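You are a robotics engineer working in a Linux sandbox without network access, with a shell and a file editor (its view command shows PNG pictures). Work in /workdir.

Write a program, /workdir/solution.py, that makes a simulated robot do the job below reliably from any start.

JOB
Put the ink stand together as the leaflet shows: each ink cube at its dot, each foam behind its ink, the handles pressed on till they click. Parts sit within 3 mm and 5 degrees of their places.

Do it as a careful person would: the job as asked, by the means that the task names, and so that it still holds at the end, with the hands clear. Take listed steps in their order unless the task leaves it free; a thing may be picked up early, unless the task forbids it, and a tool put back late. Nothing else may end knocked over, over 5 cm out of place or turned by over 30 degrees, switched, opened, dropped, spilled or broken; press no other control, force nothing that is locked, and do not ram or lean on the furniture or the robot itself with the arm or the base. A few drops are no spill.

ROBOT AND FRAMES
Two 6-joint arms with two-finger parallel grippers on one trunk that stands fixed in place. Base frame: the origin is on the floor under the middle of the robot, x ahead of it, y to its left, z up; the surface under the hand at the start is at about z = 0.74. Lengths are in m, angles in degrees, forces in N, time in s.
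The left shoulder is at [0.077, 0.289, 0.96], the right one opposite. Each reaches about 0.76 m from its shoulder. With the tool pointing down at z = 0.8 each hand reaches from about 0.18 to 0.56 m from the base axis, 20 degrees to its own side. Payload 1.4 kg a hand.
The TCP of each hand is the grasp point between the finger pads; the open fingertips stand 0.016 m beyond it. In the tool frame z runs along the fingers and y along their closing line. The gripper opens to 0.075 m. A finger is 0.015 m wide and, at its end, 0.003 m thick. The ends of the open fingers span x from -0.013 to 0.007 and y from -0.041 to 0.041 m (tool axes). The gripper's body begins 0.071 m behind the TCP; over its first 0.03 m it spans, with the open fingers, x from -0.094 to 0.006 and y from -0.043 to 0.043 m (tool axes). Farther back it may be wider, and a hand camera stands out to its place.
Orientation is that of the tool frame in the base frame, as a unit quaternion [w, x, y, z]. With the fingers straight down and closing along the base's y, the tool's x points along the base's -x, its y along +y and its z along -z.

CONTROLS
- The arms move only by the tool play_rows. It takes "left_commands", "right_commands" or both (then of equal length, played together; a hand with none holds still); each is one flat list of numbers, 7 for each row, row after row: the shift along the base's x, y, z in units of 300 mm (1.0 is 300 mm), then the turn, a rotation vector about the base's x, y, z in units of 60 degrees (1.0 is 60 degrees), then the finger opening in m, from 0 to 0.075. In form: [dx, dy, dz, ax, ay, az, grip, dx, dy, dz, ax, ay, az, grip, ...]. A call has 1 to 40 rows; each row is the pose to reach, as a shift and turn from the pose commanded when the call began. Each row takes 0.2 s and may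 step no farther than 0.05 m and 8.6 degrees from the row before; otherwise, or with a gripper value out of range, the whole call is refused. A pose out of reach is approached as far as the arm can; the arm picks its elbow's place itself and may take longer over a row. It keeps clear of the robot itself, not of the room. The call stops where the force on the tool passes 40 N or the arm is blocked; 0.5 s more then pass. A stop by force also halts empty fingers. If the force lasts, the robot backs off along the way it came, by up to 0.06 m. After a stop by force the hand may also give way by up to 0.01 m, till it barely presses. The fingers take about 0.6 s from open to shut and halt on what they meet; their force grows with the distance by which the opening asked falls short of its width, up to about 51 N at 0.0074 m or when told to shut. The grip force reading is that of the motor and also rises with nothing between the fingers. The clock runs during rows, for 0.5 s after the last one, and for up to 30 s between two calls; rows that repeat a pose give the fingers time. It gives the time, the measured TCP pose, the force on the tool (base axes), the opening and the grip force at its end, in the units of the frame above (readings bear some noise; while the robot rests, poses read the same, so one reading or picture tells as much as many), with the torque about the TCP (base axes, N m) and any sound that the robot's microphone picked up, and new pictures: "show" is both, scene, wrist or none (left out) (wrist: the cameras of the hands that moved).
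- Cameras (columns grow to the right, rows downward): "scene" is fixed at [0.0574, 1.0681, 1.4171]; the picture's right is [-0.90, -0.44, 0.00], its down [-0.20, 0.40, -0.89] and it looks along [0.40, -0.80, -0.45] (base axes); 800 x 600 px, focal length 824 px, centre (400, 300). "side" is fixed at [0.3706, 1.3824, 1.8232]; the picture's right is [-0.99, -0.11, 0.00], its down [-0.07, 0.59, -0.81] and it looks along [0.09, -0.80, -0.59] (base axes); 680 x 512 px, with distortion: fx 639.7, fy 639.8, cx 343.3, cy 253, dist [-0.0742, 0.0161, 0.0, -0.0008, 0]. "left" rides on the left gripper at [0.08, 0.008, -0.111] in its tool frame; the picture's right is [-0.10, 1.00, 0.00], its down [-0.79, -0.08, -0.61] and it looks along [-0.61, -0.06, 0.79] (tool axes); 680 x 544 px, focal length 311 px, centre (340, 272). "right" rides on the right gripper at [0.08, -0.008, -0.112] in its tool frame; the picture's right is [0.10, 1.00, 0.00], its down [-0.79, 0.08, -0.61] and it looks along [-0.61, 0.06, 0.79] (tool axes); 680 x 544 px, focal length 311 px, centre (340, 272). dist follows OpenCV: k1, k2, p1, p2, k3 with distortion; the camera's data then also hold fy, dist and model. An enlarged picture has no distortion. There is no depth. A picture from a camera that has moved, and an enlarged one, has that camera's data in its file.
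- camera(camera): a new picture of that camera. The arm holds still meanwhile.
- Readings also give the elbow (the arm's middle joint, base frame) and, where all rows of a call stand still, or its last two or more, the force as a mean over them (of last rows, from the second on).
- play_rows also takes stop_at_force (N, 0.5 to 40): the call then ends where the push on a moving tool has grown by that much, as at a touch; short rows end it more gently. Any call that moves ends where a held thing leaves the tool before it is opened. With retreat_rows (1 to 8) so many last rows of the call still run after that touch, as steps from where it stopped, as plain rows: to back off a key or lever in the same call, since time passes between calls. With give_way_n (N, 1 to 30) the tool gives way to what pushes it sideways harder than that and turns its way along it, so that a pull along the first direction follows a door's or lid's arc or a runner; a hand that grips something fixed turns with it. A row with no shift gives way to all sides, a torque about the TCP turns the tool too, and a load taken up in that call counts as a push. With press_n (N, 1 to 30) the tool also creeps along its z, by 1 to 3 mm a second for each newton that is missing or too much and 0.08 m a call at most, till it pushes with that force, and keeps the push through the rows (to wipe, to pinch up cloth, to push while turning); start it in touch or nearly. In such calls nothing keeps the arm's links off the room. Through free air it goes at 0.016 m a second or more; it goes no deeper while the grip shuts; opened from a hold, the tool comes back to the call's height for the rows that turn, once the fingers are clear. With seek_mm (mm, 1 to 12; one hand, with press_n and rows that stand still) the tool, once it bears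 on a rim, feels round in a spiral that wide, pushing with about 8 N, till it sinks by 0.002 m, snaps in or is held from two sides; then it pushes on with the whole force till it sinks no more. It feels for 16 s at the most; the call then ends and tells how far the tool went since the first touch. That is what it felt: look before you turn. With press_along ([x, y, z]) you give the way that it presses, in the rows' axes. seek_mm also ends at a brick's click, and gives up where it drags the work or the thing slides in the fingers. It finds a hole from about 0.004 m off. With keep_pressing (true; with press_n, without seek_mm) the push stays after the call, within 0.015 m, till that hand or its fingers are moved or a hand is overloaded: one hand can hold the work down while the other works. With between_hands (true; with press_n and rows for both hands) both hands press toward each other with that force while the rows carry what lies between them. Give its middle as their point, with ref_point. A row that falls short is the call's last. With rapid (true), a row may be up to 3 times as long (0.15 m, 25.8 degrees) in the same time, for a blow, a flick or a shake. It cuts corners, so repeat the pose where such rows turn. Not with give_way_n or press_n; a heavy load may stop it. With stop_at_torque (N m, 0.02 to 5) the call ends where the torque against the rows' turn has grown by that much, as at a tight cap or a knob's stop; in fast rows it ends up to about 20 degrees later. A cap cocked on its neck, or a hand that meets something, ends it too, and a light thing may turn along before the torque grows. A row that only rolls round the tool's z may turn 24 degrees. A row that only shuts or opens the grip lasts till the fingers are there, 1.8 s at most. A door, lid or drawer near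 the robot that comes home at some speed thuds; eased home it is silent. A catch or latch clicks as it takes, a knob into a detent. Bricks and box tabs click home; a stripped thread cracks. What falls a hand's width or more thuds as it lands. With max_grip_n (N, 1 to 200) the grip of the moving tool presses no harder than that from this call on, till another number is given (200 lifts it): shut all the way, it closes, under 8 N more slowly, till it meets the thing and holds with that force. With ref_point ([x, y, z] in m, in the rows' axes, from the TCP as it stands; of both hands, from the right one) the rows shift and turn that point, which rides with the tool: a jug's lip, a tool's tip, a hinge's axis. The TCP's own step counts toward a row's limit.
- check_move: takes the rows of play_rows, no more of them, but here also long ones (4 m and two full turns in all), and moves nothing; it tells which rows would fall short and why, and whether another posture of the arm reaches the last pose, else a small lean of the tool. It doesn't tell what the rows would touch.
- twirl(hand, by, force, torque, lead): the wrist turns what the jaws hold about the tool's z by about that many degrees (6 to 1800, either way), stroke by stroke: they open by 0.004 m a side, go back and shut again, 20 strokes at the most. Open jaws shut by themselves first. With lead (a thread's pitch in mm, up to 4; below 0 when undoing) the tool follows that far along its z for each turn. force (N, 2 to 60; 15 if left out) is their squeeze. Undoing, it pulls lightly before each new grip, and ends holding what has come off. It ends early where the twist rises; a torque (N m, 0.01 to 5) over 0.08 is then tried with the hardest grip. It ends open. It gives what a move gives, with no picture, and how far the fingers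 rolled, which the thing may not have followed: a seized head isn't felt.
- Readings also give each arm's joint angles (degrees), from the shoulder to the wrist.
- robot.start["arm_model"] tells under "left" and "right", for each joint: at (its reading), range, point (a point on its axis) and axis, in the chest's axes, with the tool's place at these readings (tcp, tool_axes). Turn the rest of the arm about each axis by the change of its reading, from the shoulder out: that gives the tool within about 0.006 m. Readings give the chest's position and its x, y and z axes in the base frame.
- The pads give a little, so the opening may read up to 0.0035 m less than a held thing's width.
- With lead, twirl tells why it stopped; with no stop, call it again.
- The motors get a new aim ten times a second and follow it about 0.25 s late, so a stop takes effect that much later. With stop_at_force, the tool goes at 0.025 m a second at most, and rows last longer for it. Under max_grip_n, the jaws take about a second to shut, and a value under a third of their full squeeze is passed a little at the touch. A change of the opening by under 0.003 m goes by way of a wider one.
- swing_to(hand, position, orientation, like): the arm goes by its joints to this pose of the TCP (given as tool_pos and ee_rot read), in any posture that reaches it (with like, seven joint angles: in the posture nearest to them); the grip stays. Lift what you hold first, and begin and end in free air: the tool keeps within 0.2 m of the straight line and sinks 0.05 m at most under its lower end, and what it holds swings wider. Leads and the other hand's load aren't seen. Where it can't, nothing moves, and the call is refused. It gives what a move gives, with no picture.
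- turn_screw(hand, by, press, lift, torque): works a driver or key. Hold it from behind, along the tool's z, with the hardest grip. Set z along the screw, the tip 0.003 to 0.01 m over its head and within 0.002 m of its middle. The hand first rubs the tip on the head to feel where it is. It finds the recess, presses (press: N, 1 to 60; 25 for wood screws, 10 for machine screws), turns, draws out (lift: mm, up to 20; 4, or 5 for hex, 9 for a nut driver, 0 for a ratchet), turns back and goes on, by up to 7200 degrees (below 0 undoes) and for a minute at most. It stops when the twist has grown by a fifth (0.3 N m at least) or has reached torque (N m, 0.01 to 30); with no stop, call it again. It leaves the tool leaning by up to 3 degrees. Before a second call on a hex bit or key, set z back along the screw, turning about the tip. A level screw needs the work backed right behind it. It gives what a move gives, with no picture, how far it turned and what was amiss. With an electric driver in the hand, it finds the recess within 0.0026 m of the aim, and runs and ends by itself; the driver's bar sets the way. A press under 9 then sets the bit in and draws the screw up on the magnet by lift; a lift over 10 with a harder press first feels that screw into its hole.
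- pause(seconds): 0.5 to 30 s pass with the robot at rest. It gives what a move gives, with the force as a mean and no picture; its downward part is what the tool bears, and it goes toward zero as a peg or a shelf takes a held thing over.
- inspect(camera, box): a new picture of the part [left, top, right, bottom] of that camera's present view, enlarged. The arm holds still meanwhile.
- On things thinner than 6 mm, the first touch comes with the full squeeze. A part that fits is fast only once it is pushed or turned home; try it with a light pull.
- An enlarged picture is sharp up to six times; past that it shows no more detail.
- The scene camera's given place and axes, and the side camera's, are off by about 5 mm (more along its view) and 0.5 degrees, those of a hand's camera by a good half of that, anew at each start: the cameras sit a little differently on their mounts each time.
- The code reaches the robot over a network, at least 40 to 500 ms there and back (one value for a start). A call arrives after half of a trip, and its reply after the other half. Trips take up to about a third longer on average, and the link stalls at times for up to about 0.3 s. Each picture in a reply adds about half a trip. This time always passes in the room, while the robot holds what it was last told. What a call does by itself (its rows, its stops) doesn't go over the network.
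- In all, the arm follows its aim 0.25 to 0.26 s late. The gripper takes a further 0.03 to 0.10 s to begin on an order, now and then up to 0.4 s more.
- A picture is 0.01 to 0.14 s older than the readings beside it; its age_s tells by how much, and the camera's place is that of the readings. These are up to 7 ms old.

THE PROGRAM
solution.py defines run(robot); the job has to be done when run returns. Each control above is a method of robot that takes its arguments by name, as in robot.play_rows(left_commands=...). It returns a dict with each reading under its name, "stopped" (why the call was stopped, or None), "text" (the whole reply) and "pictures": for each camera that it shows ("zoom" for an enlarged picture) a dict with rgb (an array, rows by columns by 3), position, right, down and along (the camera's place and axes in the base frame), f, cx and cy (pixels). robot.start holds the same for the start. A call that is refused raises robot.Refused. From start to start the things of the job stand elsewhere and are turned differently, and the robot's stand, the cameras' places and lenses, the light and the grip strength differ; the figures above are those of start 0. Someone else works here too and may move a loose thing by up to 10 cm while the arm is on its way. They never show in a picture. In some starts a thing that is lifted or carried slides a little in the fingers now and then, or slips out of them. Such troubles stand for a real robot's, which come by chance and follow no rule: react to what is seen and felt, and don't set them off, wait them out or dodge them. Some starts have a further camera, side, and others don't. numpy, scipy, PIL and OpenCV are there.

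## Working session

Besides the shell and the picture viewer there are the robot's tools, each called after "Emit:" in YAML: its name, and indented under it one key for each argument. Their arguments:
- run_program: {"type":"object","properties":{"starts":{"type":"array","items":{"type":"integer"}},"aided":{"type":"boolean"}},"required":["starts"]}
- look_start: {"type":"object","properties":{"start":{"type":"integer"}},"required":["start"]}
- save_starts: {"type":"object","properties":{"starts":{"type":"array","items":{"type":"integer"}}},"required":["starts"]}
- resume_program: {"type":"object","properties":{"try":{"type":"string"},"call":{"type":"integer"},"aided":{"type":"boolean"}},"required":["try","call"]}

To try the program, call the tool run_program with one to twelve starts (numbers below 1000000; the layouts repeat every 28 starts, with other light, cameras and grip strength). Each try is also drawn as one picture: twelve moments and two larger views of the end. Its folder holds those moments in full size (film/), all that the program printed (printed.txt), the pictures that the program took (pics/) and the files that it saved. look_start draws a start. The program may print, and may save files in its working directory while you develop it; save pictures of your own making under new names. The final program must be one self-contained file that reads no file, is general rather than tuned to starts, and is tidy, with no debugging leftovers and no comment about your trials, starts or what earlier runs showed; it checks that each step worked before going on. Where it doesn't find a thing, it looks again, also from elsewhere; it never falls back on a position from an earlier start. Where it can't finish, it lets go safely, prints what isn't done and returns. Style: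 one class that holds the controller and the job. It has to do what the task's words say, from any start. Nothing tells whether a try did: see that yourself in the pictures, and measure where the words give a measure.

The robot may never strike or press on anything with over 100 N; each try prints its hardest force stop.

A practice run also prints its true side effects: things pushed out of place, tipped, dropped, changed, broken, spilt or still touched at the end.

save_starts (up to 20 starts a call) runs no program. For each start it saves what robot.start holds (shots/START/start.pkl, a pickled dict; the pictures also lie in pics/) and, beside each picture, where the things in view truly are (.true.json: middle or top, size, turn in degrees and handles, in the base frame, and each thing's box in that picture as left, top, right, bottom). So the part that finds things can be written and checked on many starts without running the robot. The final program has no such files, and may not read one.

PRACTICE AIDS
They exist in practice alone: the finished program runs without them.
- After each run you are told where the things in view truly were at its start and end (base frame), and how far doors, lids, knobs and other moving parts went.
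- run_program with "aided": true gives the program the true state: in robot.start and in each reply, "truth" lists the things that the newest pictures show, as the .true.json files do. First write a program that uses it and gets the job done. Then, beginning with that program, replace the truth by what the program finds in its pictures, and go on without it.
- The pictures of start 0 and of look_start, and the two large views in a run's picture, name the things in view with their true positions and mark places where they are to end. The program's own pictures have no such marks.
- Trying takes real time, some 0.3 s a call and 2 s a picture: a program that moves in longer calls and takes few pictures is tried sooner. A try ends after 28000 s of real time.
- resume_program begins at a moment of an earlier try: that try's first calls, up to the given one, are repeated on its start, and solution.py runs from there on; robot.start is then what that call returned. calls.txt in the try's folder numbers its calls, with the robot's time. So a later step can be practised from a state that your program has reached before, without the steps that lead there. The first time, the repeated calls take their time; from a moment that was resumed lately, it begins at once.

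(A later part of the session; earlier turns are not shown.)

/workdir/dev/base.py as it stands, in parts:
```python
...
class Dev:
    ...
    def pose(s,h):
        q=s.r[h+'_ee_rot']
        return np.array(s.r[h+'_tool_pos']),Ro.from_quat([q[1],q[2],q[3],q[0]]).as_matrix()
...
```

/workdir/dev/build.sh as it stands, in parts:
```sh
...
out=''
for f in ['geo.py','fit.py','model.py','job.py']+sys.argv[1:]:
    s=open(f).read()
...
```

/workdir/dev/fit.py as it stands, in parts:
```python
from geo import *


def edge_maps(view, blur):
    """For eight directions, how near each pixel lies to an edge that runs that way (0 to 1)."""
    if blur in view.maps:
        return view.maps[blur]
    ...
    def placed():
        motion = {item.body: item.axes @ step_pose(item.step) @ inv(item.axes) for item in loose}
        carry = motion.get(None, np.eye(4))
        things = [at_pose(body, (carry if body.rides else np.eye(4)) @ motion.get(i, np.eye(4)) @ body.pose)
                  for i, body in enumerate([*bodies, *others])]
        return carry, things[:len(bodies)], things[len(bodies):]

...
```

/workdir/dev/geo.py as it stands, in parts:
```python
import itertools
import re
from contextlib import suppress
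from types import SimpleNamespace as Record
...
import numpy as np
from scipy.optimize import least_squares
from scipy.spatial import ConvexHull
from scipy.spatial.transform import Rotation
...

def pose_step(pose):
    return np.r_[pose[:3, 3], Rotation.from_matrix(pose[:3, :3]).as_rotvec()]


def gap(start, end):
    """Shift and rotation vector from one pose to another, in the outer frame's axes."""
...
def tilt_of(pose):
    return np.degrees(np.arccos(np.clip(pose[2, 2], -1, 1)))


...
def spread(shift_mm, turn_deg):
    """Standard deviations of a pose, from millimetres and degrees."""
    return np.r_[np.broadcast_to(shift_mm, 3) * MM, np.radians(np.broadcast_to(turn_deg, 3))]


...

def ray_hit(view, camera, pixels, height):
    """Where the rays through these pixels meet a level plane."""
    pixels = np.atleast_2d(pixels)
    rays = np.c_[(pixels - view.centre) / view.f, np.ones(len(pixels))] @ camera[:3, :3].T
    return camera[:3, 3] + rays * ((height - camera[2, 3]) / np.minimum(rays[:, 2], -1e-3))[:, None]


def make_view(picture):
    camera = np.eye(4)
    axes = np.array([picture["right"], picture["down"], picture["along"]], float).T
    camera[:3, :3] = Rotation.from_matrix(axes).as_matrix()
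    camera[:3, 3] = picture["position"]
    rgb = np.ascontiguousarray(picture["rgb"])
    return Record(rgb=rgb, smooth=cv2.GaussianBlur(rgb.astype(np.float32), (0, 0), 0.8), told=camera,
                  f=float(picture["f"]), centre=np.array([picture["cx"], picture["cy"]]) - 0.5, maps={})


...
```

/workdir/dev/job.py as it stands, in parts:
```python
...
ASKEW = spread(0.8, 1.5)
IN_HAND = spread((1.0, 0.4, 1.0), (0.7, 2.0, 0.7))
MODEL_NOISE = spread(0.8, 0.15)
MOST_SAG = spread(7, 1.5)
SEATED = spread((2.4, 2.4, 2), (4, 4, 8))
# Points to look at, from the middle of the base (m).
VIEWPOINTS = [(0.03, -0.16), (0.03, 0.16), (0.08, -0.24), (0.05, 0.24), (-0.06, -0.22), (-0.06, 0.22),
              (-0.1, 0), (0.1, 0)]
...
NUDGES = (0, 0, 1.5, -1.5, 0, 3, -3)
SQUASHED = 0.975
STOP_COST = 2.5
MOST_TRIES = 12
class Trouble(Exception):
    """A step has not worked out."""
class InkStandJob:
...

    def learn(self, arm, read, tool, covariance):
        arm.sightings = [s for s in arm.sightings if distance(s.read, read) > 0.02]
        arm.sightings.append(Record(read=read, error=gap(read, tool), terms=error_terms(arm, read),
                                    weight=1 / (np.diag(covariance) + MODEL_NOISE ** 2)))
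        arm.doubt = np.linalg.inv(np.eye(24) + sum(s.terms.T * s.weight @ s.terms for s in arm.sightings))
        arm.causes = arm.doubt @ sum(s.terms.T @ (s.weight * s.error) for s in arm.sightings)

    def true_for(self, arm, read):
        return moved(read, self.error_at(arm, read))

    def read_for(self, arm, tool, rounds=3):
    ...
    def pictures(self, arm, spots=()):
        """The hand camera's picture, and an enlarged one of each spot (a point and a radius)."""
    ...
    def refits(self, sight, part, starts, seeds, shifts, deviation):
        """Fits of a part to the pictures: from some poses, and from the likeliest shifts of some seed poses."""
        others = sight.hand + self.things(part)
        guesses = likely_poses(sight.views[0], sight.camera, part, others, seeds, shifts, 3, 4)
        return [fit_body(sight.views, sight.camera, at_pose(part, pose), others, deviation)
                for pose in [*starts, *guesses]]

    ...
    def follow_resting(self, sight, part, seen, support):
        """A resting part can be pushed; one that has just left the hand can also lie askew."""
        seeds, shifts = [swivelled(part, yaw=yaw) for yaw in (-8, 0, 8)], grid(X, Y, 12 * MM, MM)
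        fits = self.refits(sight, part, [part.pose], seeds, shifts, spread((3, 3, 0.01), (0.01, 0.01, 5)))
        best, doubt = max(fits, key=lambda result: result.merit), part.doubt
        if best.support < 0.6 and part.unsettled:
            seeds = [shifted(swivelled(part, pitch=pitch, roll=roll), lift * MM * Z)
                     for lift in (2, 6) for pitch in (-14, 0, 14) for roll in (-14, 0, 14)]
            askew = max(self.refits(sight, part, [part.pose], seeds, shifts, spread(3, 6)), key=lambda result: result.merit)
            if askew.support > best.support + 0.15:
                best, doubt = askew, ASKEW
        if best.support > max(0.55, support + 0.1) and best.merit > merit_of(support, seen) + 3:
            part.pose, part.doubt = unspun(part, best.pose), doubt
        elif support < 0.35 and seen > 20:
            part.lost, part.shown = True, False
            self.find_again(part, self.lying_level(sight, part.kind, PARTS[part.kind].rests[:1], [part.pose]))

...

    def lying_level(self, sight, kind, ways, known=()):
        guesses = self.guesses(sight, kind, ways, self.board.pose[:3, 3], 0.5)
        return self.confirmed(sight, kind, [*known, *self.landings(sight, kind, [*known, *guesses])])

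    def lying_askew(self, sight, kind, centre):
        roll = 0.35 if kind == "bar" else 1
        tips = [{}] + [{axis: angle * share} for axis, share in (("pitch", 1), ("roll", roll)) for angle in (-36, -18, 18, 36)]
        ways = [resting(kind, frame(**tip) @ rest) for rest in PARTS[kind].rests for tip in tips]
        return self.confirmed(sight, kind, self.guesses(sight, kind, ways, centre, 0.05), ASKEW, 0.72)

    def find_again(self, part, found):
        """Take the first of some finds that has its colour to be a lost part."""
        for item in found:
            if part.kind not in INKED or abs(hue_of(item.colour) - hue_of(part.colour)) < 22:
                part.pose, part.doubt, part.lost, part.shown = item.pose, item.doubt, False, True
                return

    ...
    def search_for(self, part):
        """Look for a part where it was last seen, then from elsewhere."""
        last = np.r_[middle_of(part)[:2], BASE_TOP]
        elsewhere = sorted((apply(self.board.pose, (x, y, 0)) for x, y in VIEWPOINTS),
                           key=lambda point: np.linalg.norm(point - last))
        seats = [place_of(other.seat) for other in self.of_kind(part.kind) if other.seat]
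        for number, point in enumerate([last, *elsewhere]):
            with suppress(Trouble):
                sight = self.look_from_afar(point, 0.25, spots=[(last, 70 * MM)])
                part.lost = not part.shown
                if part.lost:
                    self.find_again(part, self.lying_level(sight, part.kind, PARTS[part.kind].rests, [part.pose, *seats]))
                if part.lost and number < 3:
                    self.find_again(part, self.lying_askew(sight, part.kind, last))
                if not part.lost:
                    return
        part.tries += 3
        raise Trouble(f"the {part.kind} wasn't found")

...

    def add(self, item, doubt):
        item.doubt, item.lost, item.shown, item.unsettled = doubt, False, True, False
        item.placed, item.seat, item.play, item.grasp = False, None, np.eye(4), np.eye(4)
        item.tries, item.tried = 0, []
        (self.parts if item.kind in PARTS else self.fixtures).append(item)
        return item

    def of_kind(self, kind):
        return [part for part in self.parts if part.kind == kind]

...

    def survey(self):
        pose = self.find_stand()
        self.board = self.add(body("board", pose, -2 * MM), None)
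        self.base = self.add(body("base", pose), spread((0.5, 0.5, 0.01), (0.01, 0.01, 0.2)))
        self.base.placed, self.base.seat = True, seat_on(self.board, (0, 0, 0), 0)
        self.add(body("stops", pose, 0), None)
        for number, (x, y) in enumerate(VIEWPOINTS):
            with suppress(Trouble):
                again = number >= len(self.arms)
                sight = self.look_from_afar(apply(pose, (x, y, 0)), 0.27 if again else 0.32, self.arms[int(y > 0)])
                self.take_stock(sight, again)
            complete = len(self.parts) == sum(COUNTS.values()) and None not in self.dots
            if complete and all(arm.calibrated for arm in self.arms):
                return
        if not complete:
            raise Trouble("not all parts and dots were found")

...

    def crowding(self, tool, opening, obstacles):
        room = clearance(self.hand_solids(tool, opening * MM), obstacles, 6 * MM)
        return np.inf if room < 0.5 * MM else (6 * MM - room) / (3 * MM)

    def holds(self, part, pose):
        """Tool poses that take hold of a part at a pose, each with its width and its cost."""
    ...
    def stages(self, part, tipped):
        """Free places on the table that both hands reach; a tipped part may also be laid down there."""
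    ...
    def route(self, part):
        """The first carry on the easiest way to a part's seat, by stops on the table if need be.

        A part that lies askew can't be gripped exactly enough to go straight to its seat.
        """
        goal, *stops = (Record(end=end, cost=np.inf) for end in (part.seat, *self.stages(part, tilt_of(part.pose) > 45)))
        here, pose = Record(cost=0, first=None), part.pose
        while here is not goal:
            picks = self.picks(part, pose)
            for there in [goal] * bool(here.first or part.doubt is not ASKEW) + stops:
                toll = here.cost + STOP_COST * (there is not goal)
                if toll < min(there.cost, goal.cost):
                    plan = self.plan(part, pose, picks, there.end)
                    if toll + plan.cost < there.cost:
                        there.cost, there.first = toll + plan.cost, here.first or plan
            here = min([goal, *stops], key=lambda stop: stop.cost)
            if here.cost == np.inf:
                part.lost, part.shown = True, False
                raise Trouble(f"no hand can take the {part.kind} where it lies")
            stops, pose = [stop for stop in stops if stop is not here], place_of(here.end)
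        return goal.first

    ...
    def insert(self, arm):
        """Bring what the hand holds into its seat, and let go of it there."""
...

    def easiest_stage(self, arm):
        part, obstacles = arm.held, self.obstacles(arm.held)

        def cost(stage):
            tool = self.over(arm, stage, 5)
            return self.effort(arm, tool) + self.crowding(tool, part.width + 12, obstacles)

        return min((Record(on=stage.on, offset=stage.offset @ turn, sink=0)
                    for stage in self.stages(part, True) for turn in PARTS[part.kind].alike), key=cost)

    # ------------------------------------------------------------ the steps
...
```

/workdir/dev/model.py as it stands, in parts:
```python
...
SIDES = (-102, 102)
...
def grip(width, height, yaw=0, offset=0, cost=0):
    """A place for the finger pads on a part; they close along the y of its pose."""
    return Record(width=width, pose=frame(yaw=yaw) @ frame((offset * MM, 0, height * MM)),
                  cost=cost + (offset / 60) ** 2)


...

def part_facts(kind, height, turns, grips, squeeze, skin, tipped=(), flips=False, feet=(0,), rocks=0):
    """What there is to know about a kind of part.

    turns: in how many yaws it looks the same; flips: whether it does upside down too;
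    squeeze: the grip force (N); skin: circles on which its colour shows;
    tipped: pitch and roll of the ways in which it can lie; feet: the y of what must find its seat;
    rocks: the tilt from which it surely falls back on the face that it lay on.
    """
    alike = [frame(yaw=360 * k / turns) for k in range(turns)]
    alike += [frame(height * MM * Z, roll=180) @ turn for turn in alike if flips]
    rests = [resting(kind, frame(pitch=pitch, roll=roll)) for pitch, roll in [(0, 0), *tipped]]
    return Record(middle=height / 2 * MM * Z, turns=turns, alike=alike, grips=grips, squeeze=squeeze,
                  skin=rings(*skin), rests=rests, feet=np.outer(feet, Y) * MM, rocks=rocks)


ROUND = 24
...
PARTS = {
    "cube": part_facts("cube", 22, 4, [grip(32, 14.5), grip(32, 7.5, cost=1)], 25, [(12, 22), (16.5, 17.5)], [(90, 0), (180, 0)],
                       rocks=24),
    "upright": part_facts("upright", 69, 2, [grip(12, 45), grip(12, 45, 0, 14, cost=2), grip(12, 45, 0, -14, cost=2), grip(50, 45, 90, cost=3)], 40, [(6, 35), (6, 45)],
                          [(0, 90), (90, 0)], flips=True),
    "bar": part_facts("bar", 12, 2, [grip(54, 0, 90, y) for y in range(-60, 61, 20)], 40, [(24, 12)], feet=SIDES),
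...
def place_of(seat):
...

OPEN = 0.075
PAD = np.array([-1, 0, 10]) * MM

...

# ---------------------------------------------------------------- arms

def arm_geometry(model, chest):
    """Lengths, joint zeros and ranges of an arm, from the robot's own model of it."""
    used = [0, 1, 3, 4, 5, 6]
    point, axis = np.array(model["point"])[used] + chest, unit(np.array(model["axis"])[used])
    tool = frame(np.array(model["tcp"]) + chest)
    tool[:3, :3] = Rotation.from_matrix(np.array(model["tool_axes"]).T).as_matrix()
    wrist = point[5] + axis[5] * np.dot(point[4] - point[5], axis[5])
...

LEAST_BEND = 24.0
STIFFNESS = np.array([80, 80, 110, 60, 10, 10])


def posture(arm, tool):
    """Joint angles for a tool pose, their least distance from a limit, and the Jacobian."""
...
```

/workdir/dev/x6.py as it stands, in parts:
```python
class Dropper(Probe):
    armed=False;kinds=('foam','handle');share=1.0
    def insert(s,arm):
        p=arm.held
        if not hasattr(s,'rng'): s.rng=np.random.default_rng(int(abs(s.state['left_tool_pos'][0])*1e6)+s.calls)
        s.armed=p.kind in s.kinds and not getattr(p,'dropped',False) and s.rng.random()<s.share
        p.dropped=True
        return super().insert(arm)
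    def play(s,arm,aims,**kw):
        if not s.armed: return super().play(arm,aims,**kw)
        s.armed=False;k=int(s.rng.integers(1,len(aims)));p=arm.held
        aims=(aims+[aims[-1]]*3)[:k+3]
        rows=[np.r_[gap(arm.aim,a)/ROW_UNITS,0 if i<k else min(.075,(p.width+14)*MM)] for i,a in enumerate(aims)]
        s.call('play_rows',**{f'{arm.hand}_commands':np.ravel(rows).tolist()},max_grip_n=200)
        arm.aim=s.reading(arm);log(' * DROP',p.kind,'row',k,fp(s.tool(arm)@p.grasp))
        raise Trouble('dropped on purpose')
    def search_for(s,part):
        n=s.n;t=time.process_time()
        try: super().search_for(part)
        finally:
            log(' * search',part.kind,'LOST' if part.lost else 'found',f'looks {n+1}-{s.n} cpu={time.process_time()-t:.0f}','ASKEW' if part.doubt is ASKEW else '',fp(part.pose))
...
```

```bash
cd /workdir/dev; python3 - <<'E'
import re
def sub(f,a,b):
    s=open(f).read(); assert s.count(a)==1,(f,a,s.count(a)); open(f,'w').write(s.replace(a,b))
sub('geo.py','import itertools\nimport re\n','''"""Put the ink stand together: ink cubes, uprights, bar, foams, and last the handles.

The arms are soft and read their place poorly, so the hands' cameras guide the work. The outlines of
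the kit, of the fingers and of the part in hand are laid on the edges in each picture. That tells
where the hand truly is, where the parts lie, how a part sits in the grip, and whether it has gone
into its seat. A part that no hand can both take and seat goes by way of a stop on the table.
"""

import itertools
import re
''')
sub('geo.py','from scipy.optimize import least_squares\n','')
sub('geo.py','''def pose_step(pose):
    return np.r_[pose[:3, 3], Rotation.from_matrix(pose[:3, :3]).as_rotvec()]


''','')
s=open('geo.py').read();i=s.index('def ray_hit');j=s.index('def make_view');open('geo.py','w').write(s[:i]+s[j:])
sub('fit.py','from geo import *\n\n\n','from geo import *\n\n\n# ---------------------------------------------------------------- finding shapes in pictures\n\n')
s=open('model.py').read();i=s.index('    "cube": part_facts(');j=s.index('}\nCOUNTS')
s=s[:i]+'''    "cube": part_facts("cube", height=22, turns=4, squeeze=25, skin=[(12, 22), (16.5, 17.5)],
                       grips=[grip(32, 14.5), grip(32, 7.5, cost=1)], tipped=[(90, 0), (180, 0)], rocks=24),
    "upright": part_facts("upright", height=69, turns=2, squeeze=40, skin=[(6, 35), (6, 45)],
                          grips=[grip(12, 45), grip(12, 45, offset=14, cost=2), grip(12, 45, offset=-14, cost=2),
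                                 grip(50, 45, yaw=90, cost=3)], tipped=[(0, 90), (90, 0)], flips=True),
    "bar": part_facts("bar", height=12, turns=2, squeeze=40, skin=[(24, 12)],
                      grips=[grip(54, 0, yaw=90, offset=y) for y in range(-60, 61, 20)], feet=SIDES),
    "foam": part_facts("foam", height=15, turns=ROUND, squeeze=6, skin=[(11, 15), (16, 7.5)],
                       grips=[grip(32, 12)], tipped=[(90, 0)], flips=True, rocks=35),
    "dauber": part_facts("dauber", height=78, turns=ROUND, squeeze=40, skin=[(16, 11), (11, 0)],
                         grips=[grip(20, 59)], tipped=[(95.7, 0)], rocks=8),
    "handle": part_facts("handle", height=63, turns=ROUND, squeeze=40, skin=[(10.2, 47)],
                         grips=[grip(20, 44)], tipped=[(95.8, 0)], rocks=12),
'''+s[j:]
open('model.py','w').write(s)
sub('model.py','def part_facts(kind, height, turns, grips, squeeze, skin,','def part_facts(kind, height, turns, squeeze, skin, grips,')
sub('model.py','''LEAST_BEND = 24.0
STIFFNESS = np.array([80, 80, 110, 60, 10, 10])


''','')
sub('model.py','''# ---------------------------------------------------------------- arms

''','''# ---------------------------------------------------------------- arms

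# The elbow keeps this far from straight (degrees); the joints' stiffness counts only in proportion.
LEAST_BEND = 24.0
STIFFNESS = np.array([80, 80, 110, 60, 10, 10])


''')
sub('model.py','''OPEN = 0.075
PAD =''','''# The widest opening, and the middle of the finger pads in the tool's axes.
OPEN = 0.075
PAD =''')
sub('job.py','''            askew = max(self.refits(sight, part, [part.pose], seeds, shifts, spread(3, 6)), key=lambda result: result.merit)
''','''            fits = self.refits(sight, part, [part.pose], seeds, shifts, spread(3, 6))
            askew = max(fits, key=lambda result: result.merit)
''')
sub('job.py','''        roll = 0.35 if kind == "bar" else 1
        tips = [{}] + [{axis: angle * share} for axis, share in (("pitch", 1), ("roll", roll)) for angle in (-36, -18, 18, 36)]
''','''        """The parts of a kind that lean on something near a place."""
        shares = {"pitch": 1, "roll": 0.35 if kind == "bar" else 1}
        tips = [{}] + [{axis: angle * share} for axis, share in shares.items() for angle in (-36, -18, 18, 36)]
''')
sub('job.py','''    def lying_level(self, sight, kind, ways, known=()):
''','''    def lying_level(self, sight, kind, ways, known=()):
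        """The parts of a kind that rest on a floor in one of some ways, anywhere in view."""
''')
sub('job.py','''                    self.find_again(part, self.lying_level(sight, part.kind, PARTS[part.kind].rests, [part.pose, *seats]))
''','''                    self.find_again(part, self.lying_level(sight, part.kind, rests, [part.pose, *seats]))
''')
sub('job.py','''        seats = [place_of(other.seat) for other in self.of_kind(part.kind) if other.seat]
''','''        seats = [place_of(other.seat) for other in self.of_kind(part.kind) if other.seat]
        rests = PARTS[part.kind].rests
''')
sub('job.py','''        goal, *stops = (Record(end=end, cost=np.inf) for end in (part.seat, *self.stages(part, tilt_of(part.pose) > 45)))
''','''        ends = [part.seat, *self.stages(part, tilt_of(part.pose) > 45)]
        goal, *stops = (Record(end=end, cost=np.inf) for end in ends)
''')
sub('job.py','''IN_HAND = spread((1.0, 0.4, 1.0), (0.7, 2.0, 0.7))
MODEL_NOISE = spread(0.8, 0.15)
MOST_SAG = spread(7, 1.5)
SEATED''','''IN_HAND = spread((1.0, 0.4, 1.0), (0.7, 2.0, 0.7))
# What the model of an arm's errors leaves unexplained, and how far a free hand can trail its command.
MODEL_NOISE = spread(0.8, 0.15)
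MOST_SAG = spread(7, 1.5)
# How near to its seat a part must be seen to count as placed.
SEATED''')
sub('job.py','''SQUASHED = 0.975
STOP_COST''','''# How large a foam looks in the grip.
SQUASHED = 0.975
# What a stop on the table adds to the cost of a route, and how often one part is tried.
STOP_COST''')
sub('job.py','''    def learn(self, arm, read, tool, covariance):
''','''    def learn(self, arm, read, tool, covariance):
        """Fit the causes of an arm's errors anew, with one more sighting of where it truly was."""
''')
sub('job.py','''    def true_for(self, arm, read):
''','''    def true_for(self, arm, read):
        """The true tool pose that goes with a reading; read_for is the other way round."""
''')
sub('job.py','''    def add(self, item, doubt):
''','''    def add(self, item, doubt):
        """Begin to keep track of a thing; doubt is how far it may move between pictures."""
''')
sub('job.py','''    def survey(self):
''','''    def survey(self):
        """Look from place after place till the stand, its dots and all parts are found."""
''')
sub('job.py','''    def crowding(self, tool, opening, obstacles):
''','''    def crowding(self, tool, opening, obstacles):
        """What it costs that the hand, opened by so many mm, has little room; infinite if it has none."""
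''')
sub('job.py','''    def easiest_stage(self, arm):
        part, obstacles = arm.held, self.obstacles(arm.held)
''','''    def easiest_stage(self, arm):
        """Where on the table the hand can best put down what it holds."""
        part, obstacles = arm.held, self.obstacles(arm.held)
''')
sub('job.py','''        return min((Record(on=stage.on, offset=stage.offset @ turn, sink=0)
                    for stage in self.stages(part, True) for turn in PARTS[part.kind].alike), key=cost)
''','''        stages = [Record(on=stage.on, offset=stage.offset @ turn, sink=0)
                  for stage in self.stages(part, True) for turn in PARTS[part.kind].alike]
        if not stages:
            raise Trouble(f"the table has no room for the {part.kind}")
        return min(stages, key=cost)
''')
E
./build.sh; awk 'length>120{print FILENAME": "FNR": "length}' ../solution.py; wc -l ../solution.py; cd /workdir; python3 -c "
import solution, sys
sys.path.insert(0,'dev')
import importlib.util,numpy as np
old={}
src=''.join(open('dev/'+f).read().replace('from geo import *','').replace('from fit import *','') for f in ['geo_v5.py','fit_v5.py','model_v5.py'])
exec(src,old)
import pickle
for k in solution.PARTS: print(k, pickle.dumps(solution.PARTS[k])==pickle.dumps(old['PARTS'][k]))
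"; sed -i "s/kinds=('foam','handle');share=1.0/kinds=('handle',);share=0.7/" dev/x6.py; cd dev; ./build.sh probe.py x6.py
```

```text
1757 ../solution.py
cube True
upright True
bar True
foam True
dauber True
handle True
```

Emit:
run_program:
  starts: [101,102,103,104]
  aided: true

```text
start 101: the program ran to its end; ended at 566 s after 451 calls; force stops 0; side effects: none; picture: runs/026_start101/film.png
truly, at the start (base frame, m): beech upright middle [0.49, 0.245, 0.785], turned -90.0 degrees; beech upright middle [0.49, 0.325, 0.785], turned -90.0 degrees; well bar middle [0.605, 0.277, 0.765], turned -90.0 degrees; mint green ink cube middle [0.47, -0.198, 0.76], turned -90.0 degrees; mint green blending foam middle [0.534, -0.249, 0.756], turned -86.0 degrees; teal ink cube middle [0.47, -0.266, 0.76], turned -90.0 degrees; teal blending foam middle [0.523, -0.12, 0.756], turned -138.0 degrees; blue ink cube middle [0.47, -0.13, 0.76], turned -90.0 degrees; blue blending foam middle [0.535, -0.198, 0.756], turned -90.0 degrees; beech handle middle [0.59, -0.13, 0.78], turned -60.0 degrees; beech handle middle [0.6, -0.198, 0.78], turned -90.0 degrees; beech handle middle [0.6, -0.266, 0.78], turned -90.0 degrees; ink stand base middle [0.492, 0.045, 0.76], turned -90.0 degrees; ink project board middle [0.565, 0.045, 0.751], turned -90.0 degrees
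truly, at the end (base frame, m): beech upright middle [0.528, -0.057, 0.793], turned -90.0 degrees; beech upright middle [0.527, 0.147, 0.793], turned -90.0 degrees; well bar middle [0.527, 0.046, 0.822], turned -90.0 degrees; mint green ink cube middle [0.459, 0.106, 0.772], turned -90.0 degrees; mint green blending foam middle [0.528, 0.107, 0.83], turned -52.0 degrees; teal ink cube middle [0.461, 0.045, 0.772], turned -90.0 degrees; teal blending foam middle [0.528, 0.046, 0.83], turned 171.0 degrees; blue ink cube middle [0.46, -0.014, 0.772], turned -90.0 degrees; blue blending foam middle [0.527, -0.013, 0.83], turned -87.0 degrees; beech handle middle [0.528, 0.107, 0.87], turned -30.0 degrees; beech handle middle [0.528, 0.046, 0.87], turned -103.0 degrees; beech handle middle [0.527, -0.013, 0.87], turned -60.0 degrees; teal tea towel middle [0.507, 0.557, 0.749], its own corners [[0.405, 0.679, 0.741], [0.416, 0.435, 0.741], [0.596, 0.432, 0.742], [0.607, 0.677, 0.741]], 53% lying open; ink stand base middle [0.492, 0.045, 0.76], turned -90.0 degrees
Trying again: dropped on purpose.
Trying again: dropped on purpose.
The ink stand is together.

start 102: the program ran to its end; ended at 561 s after 447 calls; force stops 0; side effects: none; picture: runs/026_start102/film.png
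truly, at the start (base frame, m): beech upright middle [0.49, 0.195, 0.785], turned -90.0 degrees; beech upright middle [0.49, 0.275, 0.785], turned -90.0 degrees; well bar middle [0.605, 0.227, 0.765], turned -90.0 degrees; mint green ink cube middle [0.47, -0.248, 0.76], turned -90.0 degrees; mint green blending foam middle [0.535, -0.316, 0.756], turned -90.0 degrees; teal ink cube middle [0.47, -0.316, 0.76], turned -90.0 degrees; teal blending foam middle [0.535, -0.18, 0.756], turned -90.0 degrees; blue ink cube middle [0.47, -0.18, 0.76], turned -90.0 degrees; blue blending foam middle [0.535, -0.248, 0.756], turned -90.0 degrees; beech handle middle [0.595, -0.163, 0.78], turned -62.0 degrees; beech handle middle [0.586, -0.258, 0.78], turned -141.0 degrees; beech handle middle [0.6, -0.316, 0.78], turned -90.0 degrees; ink stand base middle [0.492, -0.005, 0.76], turned -90.0 degrees; ink project board middle [0.565, -0.005, 0.751], turned -90.0 degrees
truly, at the end (base frame, m): beech upright middle [0.527, -0.107, 0.793], turned -90.0 degrees; beech upright middle [0.527, 0.097, 0.793], turned -90.0 degrees; well bar middle [0.527, -0.004, 0.822], turned -90.0 degrees; mint green ink cube middle [0.459, 0.054, 0.772], turned -90.0 degrees; mint green blending foam middle [0.527, 0.056, 0.83], turned -70.0 degrees; teal ink cube middle [0.459, -0.005, 0.772], turned -89.0 degrees; teal blending foam middle [0.528, -0.003, 0.83], turned -132.0 degrees; blue ink cube middle [0.461, -0.064, 0.772], turned -90.0 degrees; blue blending foam middle [0.528, -0.064, 0.83], turned -91.0 degrees; beech handle middle [0.527, 0.056, 0.87], turned -56.0 degrees; beech handle middle [0.528, -0.003, 0.87], turned -120.0 degrees; beech handle middle [0.528, -0.064,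 0.87], turned -100.0 degrees; teal tea towel middle [0.506, 0.507, 0.749], its own corners [[0.404, 0.629, 0.741], [0.416, 0.385, 0.741], [0.596, 0.383, 0.742], [0.606, 0.628, 0.741]], 53% lying open; ink stand base middle [0.492, -0.005, 0.76], turned -90.0 degrees
Trying again: dropped on purpose.
The ink stand is together.

start 103: the program ran to its end; ended at 747 s after 309 calls; force stops 0; side effects: none; picture: runs/026_start103/film.png
truly, at the start (base frame, m): beech upright middle [0.49, 0.195, 0.785], turned -90.0 degrees; beech upright middle [0.49, 0.275, 0.785], turned -90.0 degrees; well bar middle [0.605, 0.227, 0.765], turned -90.0 degrees; mint green ink cube middle [0.47, -0.248, 0.76], turned -90.0 degrees; mint green blending foam middle [0.535, -0.316, 0.756], turned -90.0 degrees; teal ink cube middle [0.452, -0.307, 0.76], turned 158.0 degrees; teal blending foam middle [0.535, -0.18, 0.756], turned -90.0 degrees; blue ink cube middle [0.47, -0.18, 0.76], turned -90.0 degrees; blue blending foam middle [0.535, -0.248, 0.756], turned -90.0 degrees; beech handle middle [0.588, -0.192, 0.78], turned 26.0 degrees; beech handle middle [0.6, -0.248, 0.78], turned -90.0 degrees; beech handle middle [0.6, -0.316, 0.78], turned -90.0 degrees; ink stand base middle [0.492, -0.005, 0.76], turned -90.0 degrees; ink project board middle [0.565, -0.005, 0.751], turned -90.0 degrees
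truly, at the end (base frame, m): beech upright middle [0.528, -0.108, 0.793], turned -90.0 degrees; beech upright middle [0.527, 0.096, 0.793], turned -90.0 degrees; well bar middle [0.621, 0.076, 0.761], turned -75.0 degrees; mint green ink cube middle [0.459, 0.055, 0.772], turned -90.0 degrees; mint green blending foam middle [0.535, -0.316, 0.756], turned -90.0 degrees; teal ink cube middle [0.46, -0.005, 0.772], turned 180.0 degrees; teal blending foam middle [0.535, -0.18, 0.756], turned -90.0 degrees; blue ink cube middle [0.459, -0.065, 0.772], turned -90.0 degrees; blue blending foam middle [0.535, -0.248, 0.756], turned -90.0 degrees; beech handle middle [0.588, -0.192, 0.78], turned 26.0 degrees; beech handle middle [0.6, -0.248, 0.78], turned -90.0 degrees; beech handle middle [0.6, -0.316, 0.78], turned -90.0 degrees; teal tea towel middle [0.507, 0.507, 0.749], its own corners [[0.405, 0.629, 0.741], [0.416, 0.385, 0.741], [0.596, 0.382, 0.742], [0.607, 0.627, 0.741]], 53% lying open; ink stand base middle [0.492, -0.005, 0.76], turned -90.0 degrees
Trying again: the left arm was stopped: stopped in row 19 (left hand): the held thing left the tool; the commanded pose is now the measured one.
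Trying again: no hand can take the bar where it lies.
Trying again: no hand can take the bar where it lies.
Trying again: no hand can take the bar where it lies.
Trying again: no hand can take the bar where it lies.
Trying again: no hand can take the bar where it lies.
Trying again: no hand can take the bar where it lies.
Trying again: no hand can take the bar where it lies.
Trying again: no hand can take the bar where it lies.
Trying again: no hand can take the bar where it lies.
Trying again: no hand can take the bar where it lies.
Trying again: no hand can take the bar where it lies.
Not finished: the bar couldn't be put in its place. Not in place: bar, foam, foam, foam, handle, handle, handle.

start 104: the program ran to its end; ended at 1353 s after 587 calls; force stops 0; side effects: none; picture: runs/026_start104/film.png
truly, at the start (base frame, m): beech upright middle [0.49, 0.245, 0.785], turned -90.0 degrees; beech upright middle [0.49, 0.325, 0.785], turned -90.0 degrees; well bar middle [0.605, 0.277, 0.765], turned -90.0 degrees; mint green ink cube middle [0.47, -0.198, 0.76], turned -90.0 degrees; mint green blending foam middle [0.535, -0.266, 0.756], turned -90.0 degrees; teal ink cube middle [0.477, -0.284, 0.76], turned -50.0 degrees; teal blending foam middle [0.541, -0.116, 0.756], turned 36.0 degrees; blue ink cube middle [0.478, -0.13, 0.76], turned -99.0 degrees; blue blending foam middle [0.533, -0.181, 0.756], turned 95.0 degrees; beech handle middle [0.6, -0.13, 0.78], turned -90.0 degrees; beech handle middle [0.6, -0.198, 0.78], turned -90.0 degrees; beech handle middle [0.6, -0.266, 0.78], turned -90.0 degrees; ink stand base middle [0.492, 0.045, 0.76], turned -90.0 degrees; ink project board middle [0.565, 0.045, 0.751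], turned -90.0 degrees
truly, at the end (base frame, m): beech upright middle [0.527, -0.057, 0.793], turned -90.0 degrees; beech upright middle [0.527, 0.148, 0.793], turned -90.0 degrees; well bar middle [0.527, 0.046, 0.822], turned -90.0 degrees; mint green ink cube middle [0.46, 0.106, 0.772], turned -90.0 degrees; mint green blending foam middle [0.526, 0.105, 0.83], turned -45.0 degrees; teal ink cube middle [0.46, 0.046, 0.772], turned -90.0 degrees; teal blending foam middle [0.527, 0.045, 0.83], turned -37.0 degrees; blue ink cube middle [0.461, -0.014, 0.772], turned -90.0 degrees; blue blending foam middle [0.527, -0.015, 0.83], turned 139.0 degrees; beech handle middle [0.616, 0.087, 0.762], turned -89.0 degrees; beech handle middle [0.526, 0.105, 0.87], turned -61.0 degrees; beech handle middle [0.527, 0.045, 0.87], turned -59.0 degrees; teal tea towel middle [0.507, 0.557, 0.749], its own corners [[0.405, 0.679, 0.741], [0.416, 0.435, 0.741], [0.596, 0.432, 0.742], [0.607, 0.677, 0.741]], 53% lying open; ink stand base middle [0.492, 0.045, 0.76], turned -90.0 degrees
Trying again: dropped on purpose.
Trying again: the handle isn't where it was.
Trying again: the handle isn't where it was.
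Trying again: the handle isn't where it was.
Trying again: dropped on purpose.
Trying again: the handle wasn't found.
Trying again: the handle isn't where it was.
Trying again: the handle wasn't found.
Not finished: the handle couldn't be put in its place. Not in place: handle.
```

View /workdir/runs/026_start103/film.png

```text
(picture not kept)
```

```bash
cd /workdir/runs; grep -n "ADVANCE bar" 026_start103/log.txt | head -3; awk '/ADVANCE bar/{n++} n>=1&&n<=2' 026_start103/log.txt | cut -c1-260 | head -70
```

```text
295:ADVANCE bar try 1 call 195 look 47
319:ADVANCE bar try 2 call 211 look 50
340:ADVANCE bar try 3 call 223 look 53
ADVANCE bar try 1 call 195 look 47
PLAN bar left cost 3.95 yaw -90 lean 15 -> yaw -90 lean 15 w 54  (612.7 221.2 759.0 | -0.1 -0.0 -0.0)
  play#196 t=302.8 l n=26 read 609.0 267.8 814.6 lag [1.0 -0.2 2.9 | -0.1 -0.5 0.1] op 72.0 F [-2.5, -0.1, 0.0] 
look48 #198 l cpu=0.3 surprise [1.4 -0.2 1.3 | 0.2 -0.2 -0.0] boa1.00/32 bas0.51/17 sto0.90/184 bar0.85/378
     truth bar est-true [ 0.7 -0.2  0. ] tilt 0 0.0
  play#199 t=305.2 l n=3 read 607.3 268.1 798.7 lag [0.9 -0.3 1.8 | -0.0 -0.4 0.0] op 72.0 F [1.3, -0.5, 0.9] 
  play#200 t=306.4 l n=2 read 607.7 268.4 788.2 lag [1.2 0.0 3.5 | -0.1 -0.7 0.0] op 72.0 F [9.2, -0.7, -0.4] 
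look49 #201 l cpu=0.2 surprise [-0.3 -0.3 -1.3 | 0.1 0.1 -0.0] boa1.00/32 sto0.93/149 bar0.77/185
     truth bar est-true [ 0.6 -0.2  0. ] tilt 0 0.0
  play#202 t=308.7 l n=5 read 607.5 268.4 780.0 lag [0.5 -0.2 3.0 | 0.1 -0.4 0.0] op 72.0 F [0.4, -0.8, 0.7] 
   down x1 [-0.1  0.1 -1.5]
  play#203 t=310.7 l n=1 read 606.0 268.5 776.3 lag [-1.0 -0.1 -0.7 | 0.0 0.1 -0.0] op 54.2 F [-2.5, -0.1, -0.4] {'max_grip_n': 40}
  play#204 t=311.8 l n=2 read 606.0 268.5 776.3 lag [-1.0 -0.1 -0.7 | 0.0 0.1 -0.0] op 54.2 F [-2.3, 0.1, -0.8] 
  play#205 t=313.6 l n=5 read 602.8 269.1 794.5 lag [-2.5 0.3 -7.1 | 0.2 0.7 0.1] op 54.2 F [-0.1, -1.0, -2.7] 
look50 #207 l cpu=0.3 surprise [0.4 0.4 0.5 | -0.1 -0.1 -0.0] boa1.00/38 bas0.34/9 sto0.94/156 bar0.79/278
     held bar [-0.6 -0.4 0.9 | 0.4 -0.2 -0.2] (608.1 221.2 777.0 | 0.0 1.5 -0.1) look50
     truth bar est-true [ 0.7 -0.1 -0. ] tilt 1 1.5
   TEXT 208 stopped in row 19 (left hand): the held thing left the tool; the commanded pose is now the measured one
 * TROUBLE the left arm was stopped: stopped in row 19 (left hand): the held thing left the tool; the commanded pose is now the measured one
  play#208 t=319.1 l n=19 read 527.7 31.9 874.0 lag [0.0 0.0 0.0 | 0.0 0.0 0.0] op 8.4 F [3.3, -1.8, 0.3] 
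 * end bar NOT PLACED [73.8 231.8 -39.0 | -0.1 1.5 0.1] 0.79 cpu=2
  play#209 t=320.7 l n=4 read 527.5 32.5 873.2 lag [-0.2 0.6 -0.8 | 0.2 -0.0 0.0] op 0.0 F [-1.0, 1.2, -0.7] 
  play#210 t=321.8 l n=1 read 527.5 32.3 873.3 lag [-0.2 0.4 -0.7 | -0.0 0.0 0.1] op 12.0 F [2.2, -0.7, -0.4] {'max_grip_n': 200}
  play#211 t=323.8 l n=6 read 527.7 32.5 913.6 lag [0.4 -0.5 0.3 | 0.1 -0.2 0.0] op 12.0 F [2.6, -1.3, 0.8] 
ADVANCE bar try 2 call 211 look 50
  play#212 t=329.3 l n=24 read 271.4 329.1 953.1 lag [1.4 -0.7 3.1 | 0.2 -0.1 -0.5] op 12.0 F [0.6, 0.5, 0.5] 
  play#213 t=335.5 r n=25 read 489.5 3.0 893.9 lag [2.0 -1.4 1.2 | -0.0 -0.0 0.1] op 74.5 F [-2.5, -1.8, -0.1] 
look51 #215 r cpu=0.3 surprise [0.7 -0.4 0.3 | -0.0 0.0 -0.0] boa1.00/63 bas0.84/149 sto0.81/151 cub0.99/49 cub0.81/102 cub0.87/71 upr0.82/66 upr0.78/61 bar0.79/278!LOST foa0.78/23 foa0.62/11 han0.84/37 han0.81/38
     truth bar est-true [-92.6 -78.8  17.7] tilt 177 1.3
spot bar n=38 
spot bar n=36 ASKEW
  play#216 t=368.2 r n=6 read 531.8 5.2 886.1 lag [-0.3 1.9 2.1 | -0.1 0.3 0.2] op 74.5 F [-0.4, -0.4, 1.1] 
look52 #218 r cpu=0.3 surprise [-1.7 1.8 0.2 | 0.1 -0.0 0.2] boa1.00/70 bas0.95/92 sto0.82/64 upr0.78/80 upr0.78/83 bar0.79/278!LOST foa0.83/16 han0.91/39 han0.91/10
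     truth bar est-true [-92.6 -79.1  17.7] tilt 177 1.3
spot bar n=38 
spot bar n=36 ASKEW 
      (618.2 49.7 740.1 | 19.5 40.4 5.3) 35 (array([89., 63., 44.], dtype=float32), 25)
 * search bar found looks 51-52 cpu=54 ASKEW (618.2 49.7 740.1 | 19.5 40.4 5.3)
look53 #220 r cpu=0.3 surprise [0.4 -0.7 -0.5 | -0.1 0.0 -0.1] boa1.00/65 bas0.92/78 sto0.80/61 upr0.77/80 upr0.74/83 bar0.67/140 foa0.84/17 han0.91/39 han0.91/10
     truth bar est-true [ -6.5 -19.8 -16.4] tilt 177 40.7
 * TROUBLE no hand can take the bar where it lies
 * end bar NOT PLACED [83.8 60.3 -75.9 | -1.7 40.8 17.2] 0.67 cpu=55
  play#221 t=395.0 r n=4 read 532.0 4.3 885.5 lag [-0.1 1.0 1.5 | -0.1 0.3 0.2] op 74.5 F [-0.4, -0.5, -0.3] 
  play#222 t=395.9 r n=1 read 532.0 4.3 885.4 lag [-0.1 1.0 1.4 | -0.1 0.3 0.2] op 74.5 F [-0.2, -0.8, 0.4] {'max_grip_n': 200}
  play#223 t=398.1 r n=7 read 532.1 5.0 920.6 lag [0.5 1.1 -3.5 | -0.3 0.5 0.1] op 74.5 F [-0.6, -0.6, -1.0] 
```

```bash
cd /workdir/runs; grep -l "left the tool" */log.txt; echo; awk '/ADVANCE bar/{n++} n==1' 019_start4/log.txt | cut -c1-220 | head -30; echo; echo "bar carries:"; grep -c "PLAN bar" */log.txt | awk -F: '{s+=$2} END{print s}'; echo "all carries"; grep -c "^PLAN " */log.txt | awk -F: '{s+=$2} END{print s}'; for d in 02[0-6]_start*; do echo -n "$d: "; grep -m1 "PLAN bar" $d/log.txt | cut -c10-60 | tr '\n' ' '; grep "held bar" $d/log.txt | head -2 | sed 's/.*held bar//; s/(.*//' | tr '\n' ' '; echo; done
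```

```text
019_start4/log.txt
026_start103/log.txt

ADVANCE bar try 1 call 162 look 38
PLAN bar left cost 4.18 yaw -90 lean 10 -> yaw -90 lean 10 w 54  (604.5 263.1 759.0 | -0.4 -0.0 0.0)
  play#163 t=220.0 l n=26 read 607.5 303.5 810.7 lag [0.2 0.2 4.1 | 0.0 -0.3 -0.2] op 72.2 F [-0.8, -0.1, 0.3] 
look39 #165 l cpu=0.7 surprise [4.0 0.9 2.1 | 0.5 -0.7 0.1] boa1.00/23 sto0.95/185 bar0.86/304
     truth bar est-true [ 0.3 -0.5  0. ] tilt 0 0.0
  play#166 t=222.4 l n=3 read 604.0 302.5 793.9 lag [0.5 0.3 3.5 | 0.2 -0.5 -0.1] op 72.2 F [-0.9, -0.5, 0.8] 
  play#167 t=223.4 l n=2 read 604.3 302.6 783.6 lag [0.7 0.4 3.9 | 0.1 -0.5 -0.0] op 72.2 F [0.3, 0.3, 0.3] 
look40 #168 l cpu=0.2 surprise [0.1 0.3 -0.2 | -0.0 -0.1 -0.0] boa1.00/20 sto0.93/151 bar0.80/147
     truth bar est-true [ 0.3 -0.7  0. ] tilt 0 0.0
  play#169 t=225.5 l n=5 read 603.7 302.6 773.1 lag [0.3 0.8 2.3 | 0.0 -0.2 -0.0] op 72.2 F [-5.5, -0.2, -0.2] 
   down x1 [-0.2 -0.7 -0.2]
  play#170 t=227.1 l n=1 read 604.7 302.1 772.6 lag [1.3 0.3 1.8 | 0.1 -0.5 -0.1] op 54.5 F [-1.0, 0.2, 1.1] {'max_grip_n': 40}
  play#171 t=228.2 l n=2 read 604.7 302.1 772.6 lag [1.3 0.3 1.8 | 0.1 -0.5 -0.1] op 54.5 F [0.7, -0.1, 0.5] 
  play#172 t=229.8 l n=5 read 601.1 302.4 790.8 lag [-3.3 1.0 -7.6 | 0.0 1.1 -0.0] op 54.5 F [4.4, -0.6, -1.8] 
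look41 #174 l cpu=0.4 surprise [-0.3 -0.1 -1.0 | 0.0 0.1 -0.0] boa1.00/24 bas1.00/9 sto0.96/150 bar0.88/234
     held bar [-0.3 -0.4 0.4 | -0.0 -0.1 0.3] (601.4 262.8 775.9 | -0.7 1.3 -0.0) look41
     truth bar est-true [-0.8 -0.3 -0. ] tilt 1 1.3
   TEXT 175 stopped in row 10 (left hand): the held thing left the tool; the commanded pose is now the measured one
 * TROUBLE the left arm was stopped: stopped in row 10 (left hand): the held thing left the tool; the commanded pose is now the measured one
  play#175 t=233.2 l n=19 read 596.7 248.9 874.6 lag [0.0 0.0 0.0 | 0.0 0.0 0.0] op 13.5 F [9.6, -0.5, 0.7] 
 * end bar NOT PLACED [76.2 230.9 -40.0 | -0.0 1.3 -0.1] 0.88 cpu=3
  play#176 t=234.6 l n=4 read 595.9 252.6 874.7 lag [-0.8 3.7 0.1 | 0.5 0.3 0.4] op 0.0 F [-0.5, 0.8, -0.7] 
  play#177 t=235.7 l n=1 read 596.2 252.3 874.3 lag [-0.5 3.4 -0.3 | 0.7 0.1 0.3] op 12.0 F [1.5, -0.8, 1.2] {'max_grip_n': 200}
  play#178 t=237.5 l n=6 read 596.1 255.4 912.4 lag [0.0 3.0 -1.8 | 0.7 0.2 0.2] op 12.0 F [0.0, 0.8, -1.5] 

bar carries:
41
all carries
733
020_start12: left cost 3.47 yaw -91 lean 5 -> yaw -91 lean 5 w 5  [-0.3 -0.3 -0.1 | -0.1 -0.1 0.1]   [-0.2 -0.0 0.1 | 0.1 -0.0 0.0]  
020_start16: left cost 4.76 yaw -90 lean 15 -> yaw -90 lean 15 w  [0.1 -0.1 0.2 | 0.1 -0.2 0.1]   [-0.0 0.0 0.2 | 0.0 -0.0 0.0]  
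020_start17: left cost 4.24 yaw -91 lean 10 -> yaw -91 lean 10 w  [-0.2 -0.3 0.2 | 0.2 -0.1 0.1]   [-0.2 -0.0 0.2 | 0.1 -0.1 -0.0]  
020_start18: left cost 4.69 yaw -91 lean 15 -> yaw -91 lean 15 w  [-0.3 -0.1 -0.2 | 0.4 -0.1 -0.2]   [-0.0 0.0 0.2 | -0.1 0.0 0.0]  
020_start19: left cost 3.89 yaw -90 lean 15 -> yaw -90 lean 15 w  [-0.9 -0.2 0.2 | 0.3 -0.1 -0.3]   [0.0 0.0 0.2 | -0.1 0.1 0.0]  
020_start20: left cost 4.90 yaw -91 lean 5 -> yaw -91 lean 5 w 5  [0.4 -0.2 -0.4 | -0.2 -0.0 -0.0]   [-0.1 0.0 0.1 | -0.3 -0.0 0.0]  
020_start4: left cost 4.24 yaw -90 lean 10 -> yaw -90 lean 10 w  [-0.4 -0.3 -0.3 | 0.5 -0.2 -0.0]   [0.1 -0.0 -0.2 | 0.6 -0.1 -0.1]  
020_start6: left cost 3.52 yaw -90 lean 5 -> yaw -90 lean 5 w 5  [0.8 -0.6 0.3 | 0.1 0.0 0.4]   [-0.1 0.0 0.1 | -0.1 -0.1 -0.0]  
021_start21: 
021_start22: 
021_start5: left cost 4.42 yaw -90 lean 0 -> yaw -90 lean 0 w 5  [-0.7 -0.5 -0.4 | 1.1 0.2 -0.2]  
022_start0: 
023_start23: 
023_start24: left cost 4.64 yaw -90 lean 10 -> yaw -90 lean 10 w  [-0.4 -0.4 0.3 | 0.2 0.0 0.0]   [0.0 -0.0 -0.0 | 0.4 -0.0 -0.1]  
023_start25: left cost 4.69 yaw -90 lean 15 -> yaw -90 lean 15 w  [-0.8 -0.5 0.4 | 0.2 -0.2 0.2]   [-0.0 0.0 0.2 | -0.0 0.0 -0.0]  
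024_start27: 
024_start28: left cost 3.80 yaw -91 lean 10 -> yaw -91 lean 10 w  [-0.3 -0.3 -0.1 | 0.3 -0.1 0.2]   [0.0 -0.0 -0.0 | 0.2 -0.0 -0.0]  
024_start29: left cost 4.20 yaw -91 lean 10 -> yaw -91 lean 10 w  [-0.2 -0.4 -0.3 | 0.3 0.1 -0.0]   [0.0 -0.0 -0.1 | 0.2 -0.1 -0.0]  
024_start30: left cost 4.84 yaw -90 lean 5 -> yaw -90 lean 5 w 5  [-0.3 0.0 0.0 | -0.1 -0.1 -0.2]   [0.4 -0.1 -0.4 | 0.5 -0.1 -0.0]  
024_start31: left cost 3.80 yaw -90 lean 10 -> yaw -90 lean 10 w  [-0.2 -0.3 -0.3 | -0.2 -0.1 -0.1]   [0.0 0.0 0.0 | 0.2 0.0 -0.0]  
024_start32: left cost 4.14 yaw -90 lean 10 -> yaw -90 lean 10 w  [-0.3 -0.2 -0.1 | -0.0 -0.1 0.1]   [0.1 -0.0 -0.0 | 0.3 -0.1 -0.0]  
024_start33: left cost 4.42 yaw -90 lean 0 -> yaw -90 lean 0 w 5  [-0.8 -0.1 -0.2 | 0.2 0.0 -0.1]   [-0.1 -0.0 0.0 | 0.0 -0.0 0.0]  
024_start34: left cost 3.62 yaw -90 lean 5 -> yaw -90 lean 5 w 5  [0.1 -0.3 0.1 | -0.3 0.0 -0.1]   [0.4 0.1 -0.3 | -0.2 -0.2 -0.0]  
024_start35: left cost 3.52 yaw -90 lean 5 -> yaw -90 lean 5 w 5  [0.2 -0.3 -1.7 | 2.5 -0.4 -0.5]   [-2.1 -0.2 1.5 | -0.7 -0.1 0.3]  
024_start36: left cost 4.69 yaw -90 lean 15 -> yaw -90 lean 15 w  [-0.3 -0.0 -0.2 | 0.1 -0.0 -0.3]   [0.1 0.4 0.3 | -3.6 2.0 1.1]  
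024_start37: left cost 4.07 yaw -90 lean 10 -> yaw -90 lean 10 w  [-0.8 -0.4 0.1 | 0.1 -0.0 0.3]   [0.0 -0.0 -0.0 | 0.3 -0.0 -0.1]  
024_start38: left cost 4.21 yaw 90 lean 5 -> yaw 90 lean 5 w 54   [0.0 0.0 0.0 | -0.0 0.0 -0.0]   [0.6 -0.3 0.2 | -0.1 0.1 -0.0]  
025_start27: left cost 4.07 yaw -91 lean 15 -> yaw -91 lean 15 w  [0.0 0.1 -0.2 | -0.0 -0.1 -0.3]   [0.4 0.1 1.9 | -4.0 1.2 1.6]  
025_start38: left cost 3.76 yaw -90 lean 0 -> yaw -90 lean 0 w 5  [-1.4 -0.3 0.1 | -0.5 0.1 -0.5]   [-0.0 -0.1 -0.1 | 0.3 -0.1 0.0]  
025_start39: left cost 3.24 yaw -91 lean 0 -> yaw -91 lean 0 w 5  [-1.2 -0.5 -0.5 | 0.5 -0.1 -0.1]   [-0.1 -0.0 0.1 | 0.2 0.1 -0.0]  
025_start40: left cost 2.68 yaw -90 lean 5 -> yaw -90 lean 5 w 5  [-0.2 0.1 -0.9 | -1.2 -0.4 0.0]   [-0.1 -0.4 0.5 | 1.2 0.3 -0.2]  
025_start41: left cost 6.46 yaw -90 lean 25 -> yaw -90 lean 25 w  [-0.6 -0.3 0.5 | 0.2 -0.0 0.3]   [0.0 0.0 0.0 | 0.1 0.1 -0.0]  
025_start42: left cost 5.86 yaw -90 lean 15 -> yaw -90 lean 15 w  [-0.8 -0.2 0.7 | 0.1 -0.1 0.2]   [-0.0 0.0 0.2 | -0.0 0.0 0.0]  
025_start43: left cost 5.17 yaw -90 lean 10 -> yaw -90 lean 10 w  [-1.6 -0.0 -0.4 | 0.3 -0.1 0.2]   [0.0 -0.0 -0.1 | 0.4 -0.1 -0.0]  
025_start44: left cost 5.17 yaw -90 lean 15 -> yaw -90 lean 15 w  [0.1 0.0 -0.3 | -0.0 -0.1 -0.2]   [-0.0 0.1 0.3 | -0.2 0.0 0.0]  
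025_start45: left cost 4.02 yaw -90 lean 10 -> yaw -90 lean 10 w  [-0.5 -0.3 -0.6 | 0.9 -0.1 -0.1]   [0.0 -0.0 0.0 | 0.2 -0.0 -0.0]  
025_start46: left cost 4.73 yaw -90 lean 15 -> yaw -90 lean 15 w  [-0.5 -0.2 0.4 | 0.2 -0.0 -0.0]   [-0.0 0.0 0.2 | -0.0 0.0 0.0]  
025_start47: left cost 3.82 yaw -90 lean 15 -> yaw -90 lean 15 w  [-0.9 -0.2 -0.4 | 0.0 -0.2 -0.1]   [0.1 0.1 0.2 | -0.2 0.2 0.0]  
025_start48: left cost 5.24 yaw 90 lean -5 -> yaw 89 lean -5 w 5  [0.2 0.1 -0.2 | -1.2 -0.3 -0.1]   [0.0 0.0 0.2 | 0.6 -0.3 -0.1]  
026_start101: left cost 4.11 yaw -90 lean 10 -> yaw -91 lean 10 w  [-0.8 -0.4 -0.1 | 0.3 -0.0 -0.1]   [0.4 0.4 -1.5 | -2.8 0.0 0.5]  
026_start102: left cost 4.78 yaw -90 lean 15 -> yaw -90 lean 15 w  [-0.2 -0.0 0.2 | 0.1 -0.1 -0.1]   [-0.0 0.0 0.2 | -0.0 0.0 0.0]  
026_start103: left cost 3.95 yaw -90 lean 15 -> yaw -90 lean 15 w  [-0.6 -0.4 0.9 | 0.4 -0.2 -0.2]  
026_start104: left cost 5.01 yaw -90 lean 10 -> yaw -90 lean 10 w  [-0.8 -0.1 0.2 | 0.2 -0.1 -0.0]   [0.6 -0.1 -0.7 | 0.5 -0.1 -0.1]  grep: 022_start0/log.txt: No such file or directory
grep: 022_start0/log.txt: No such file or directory
```

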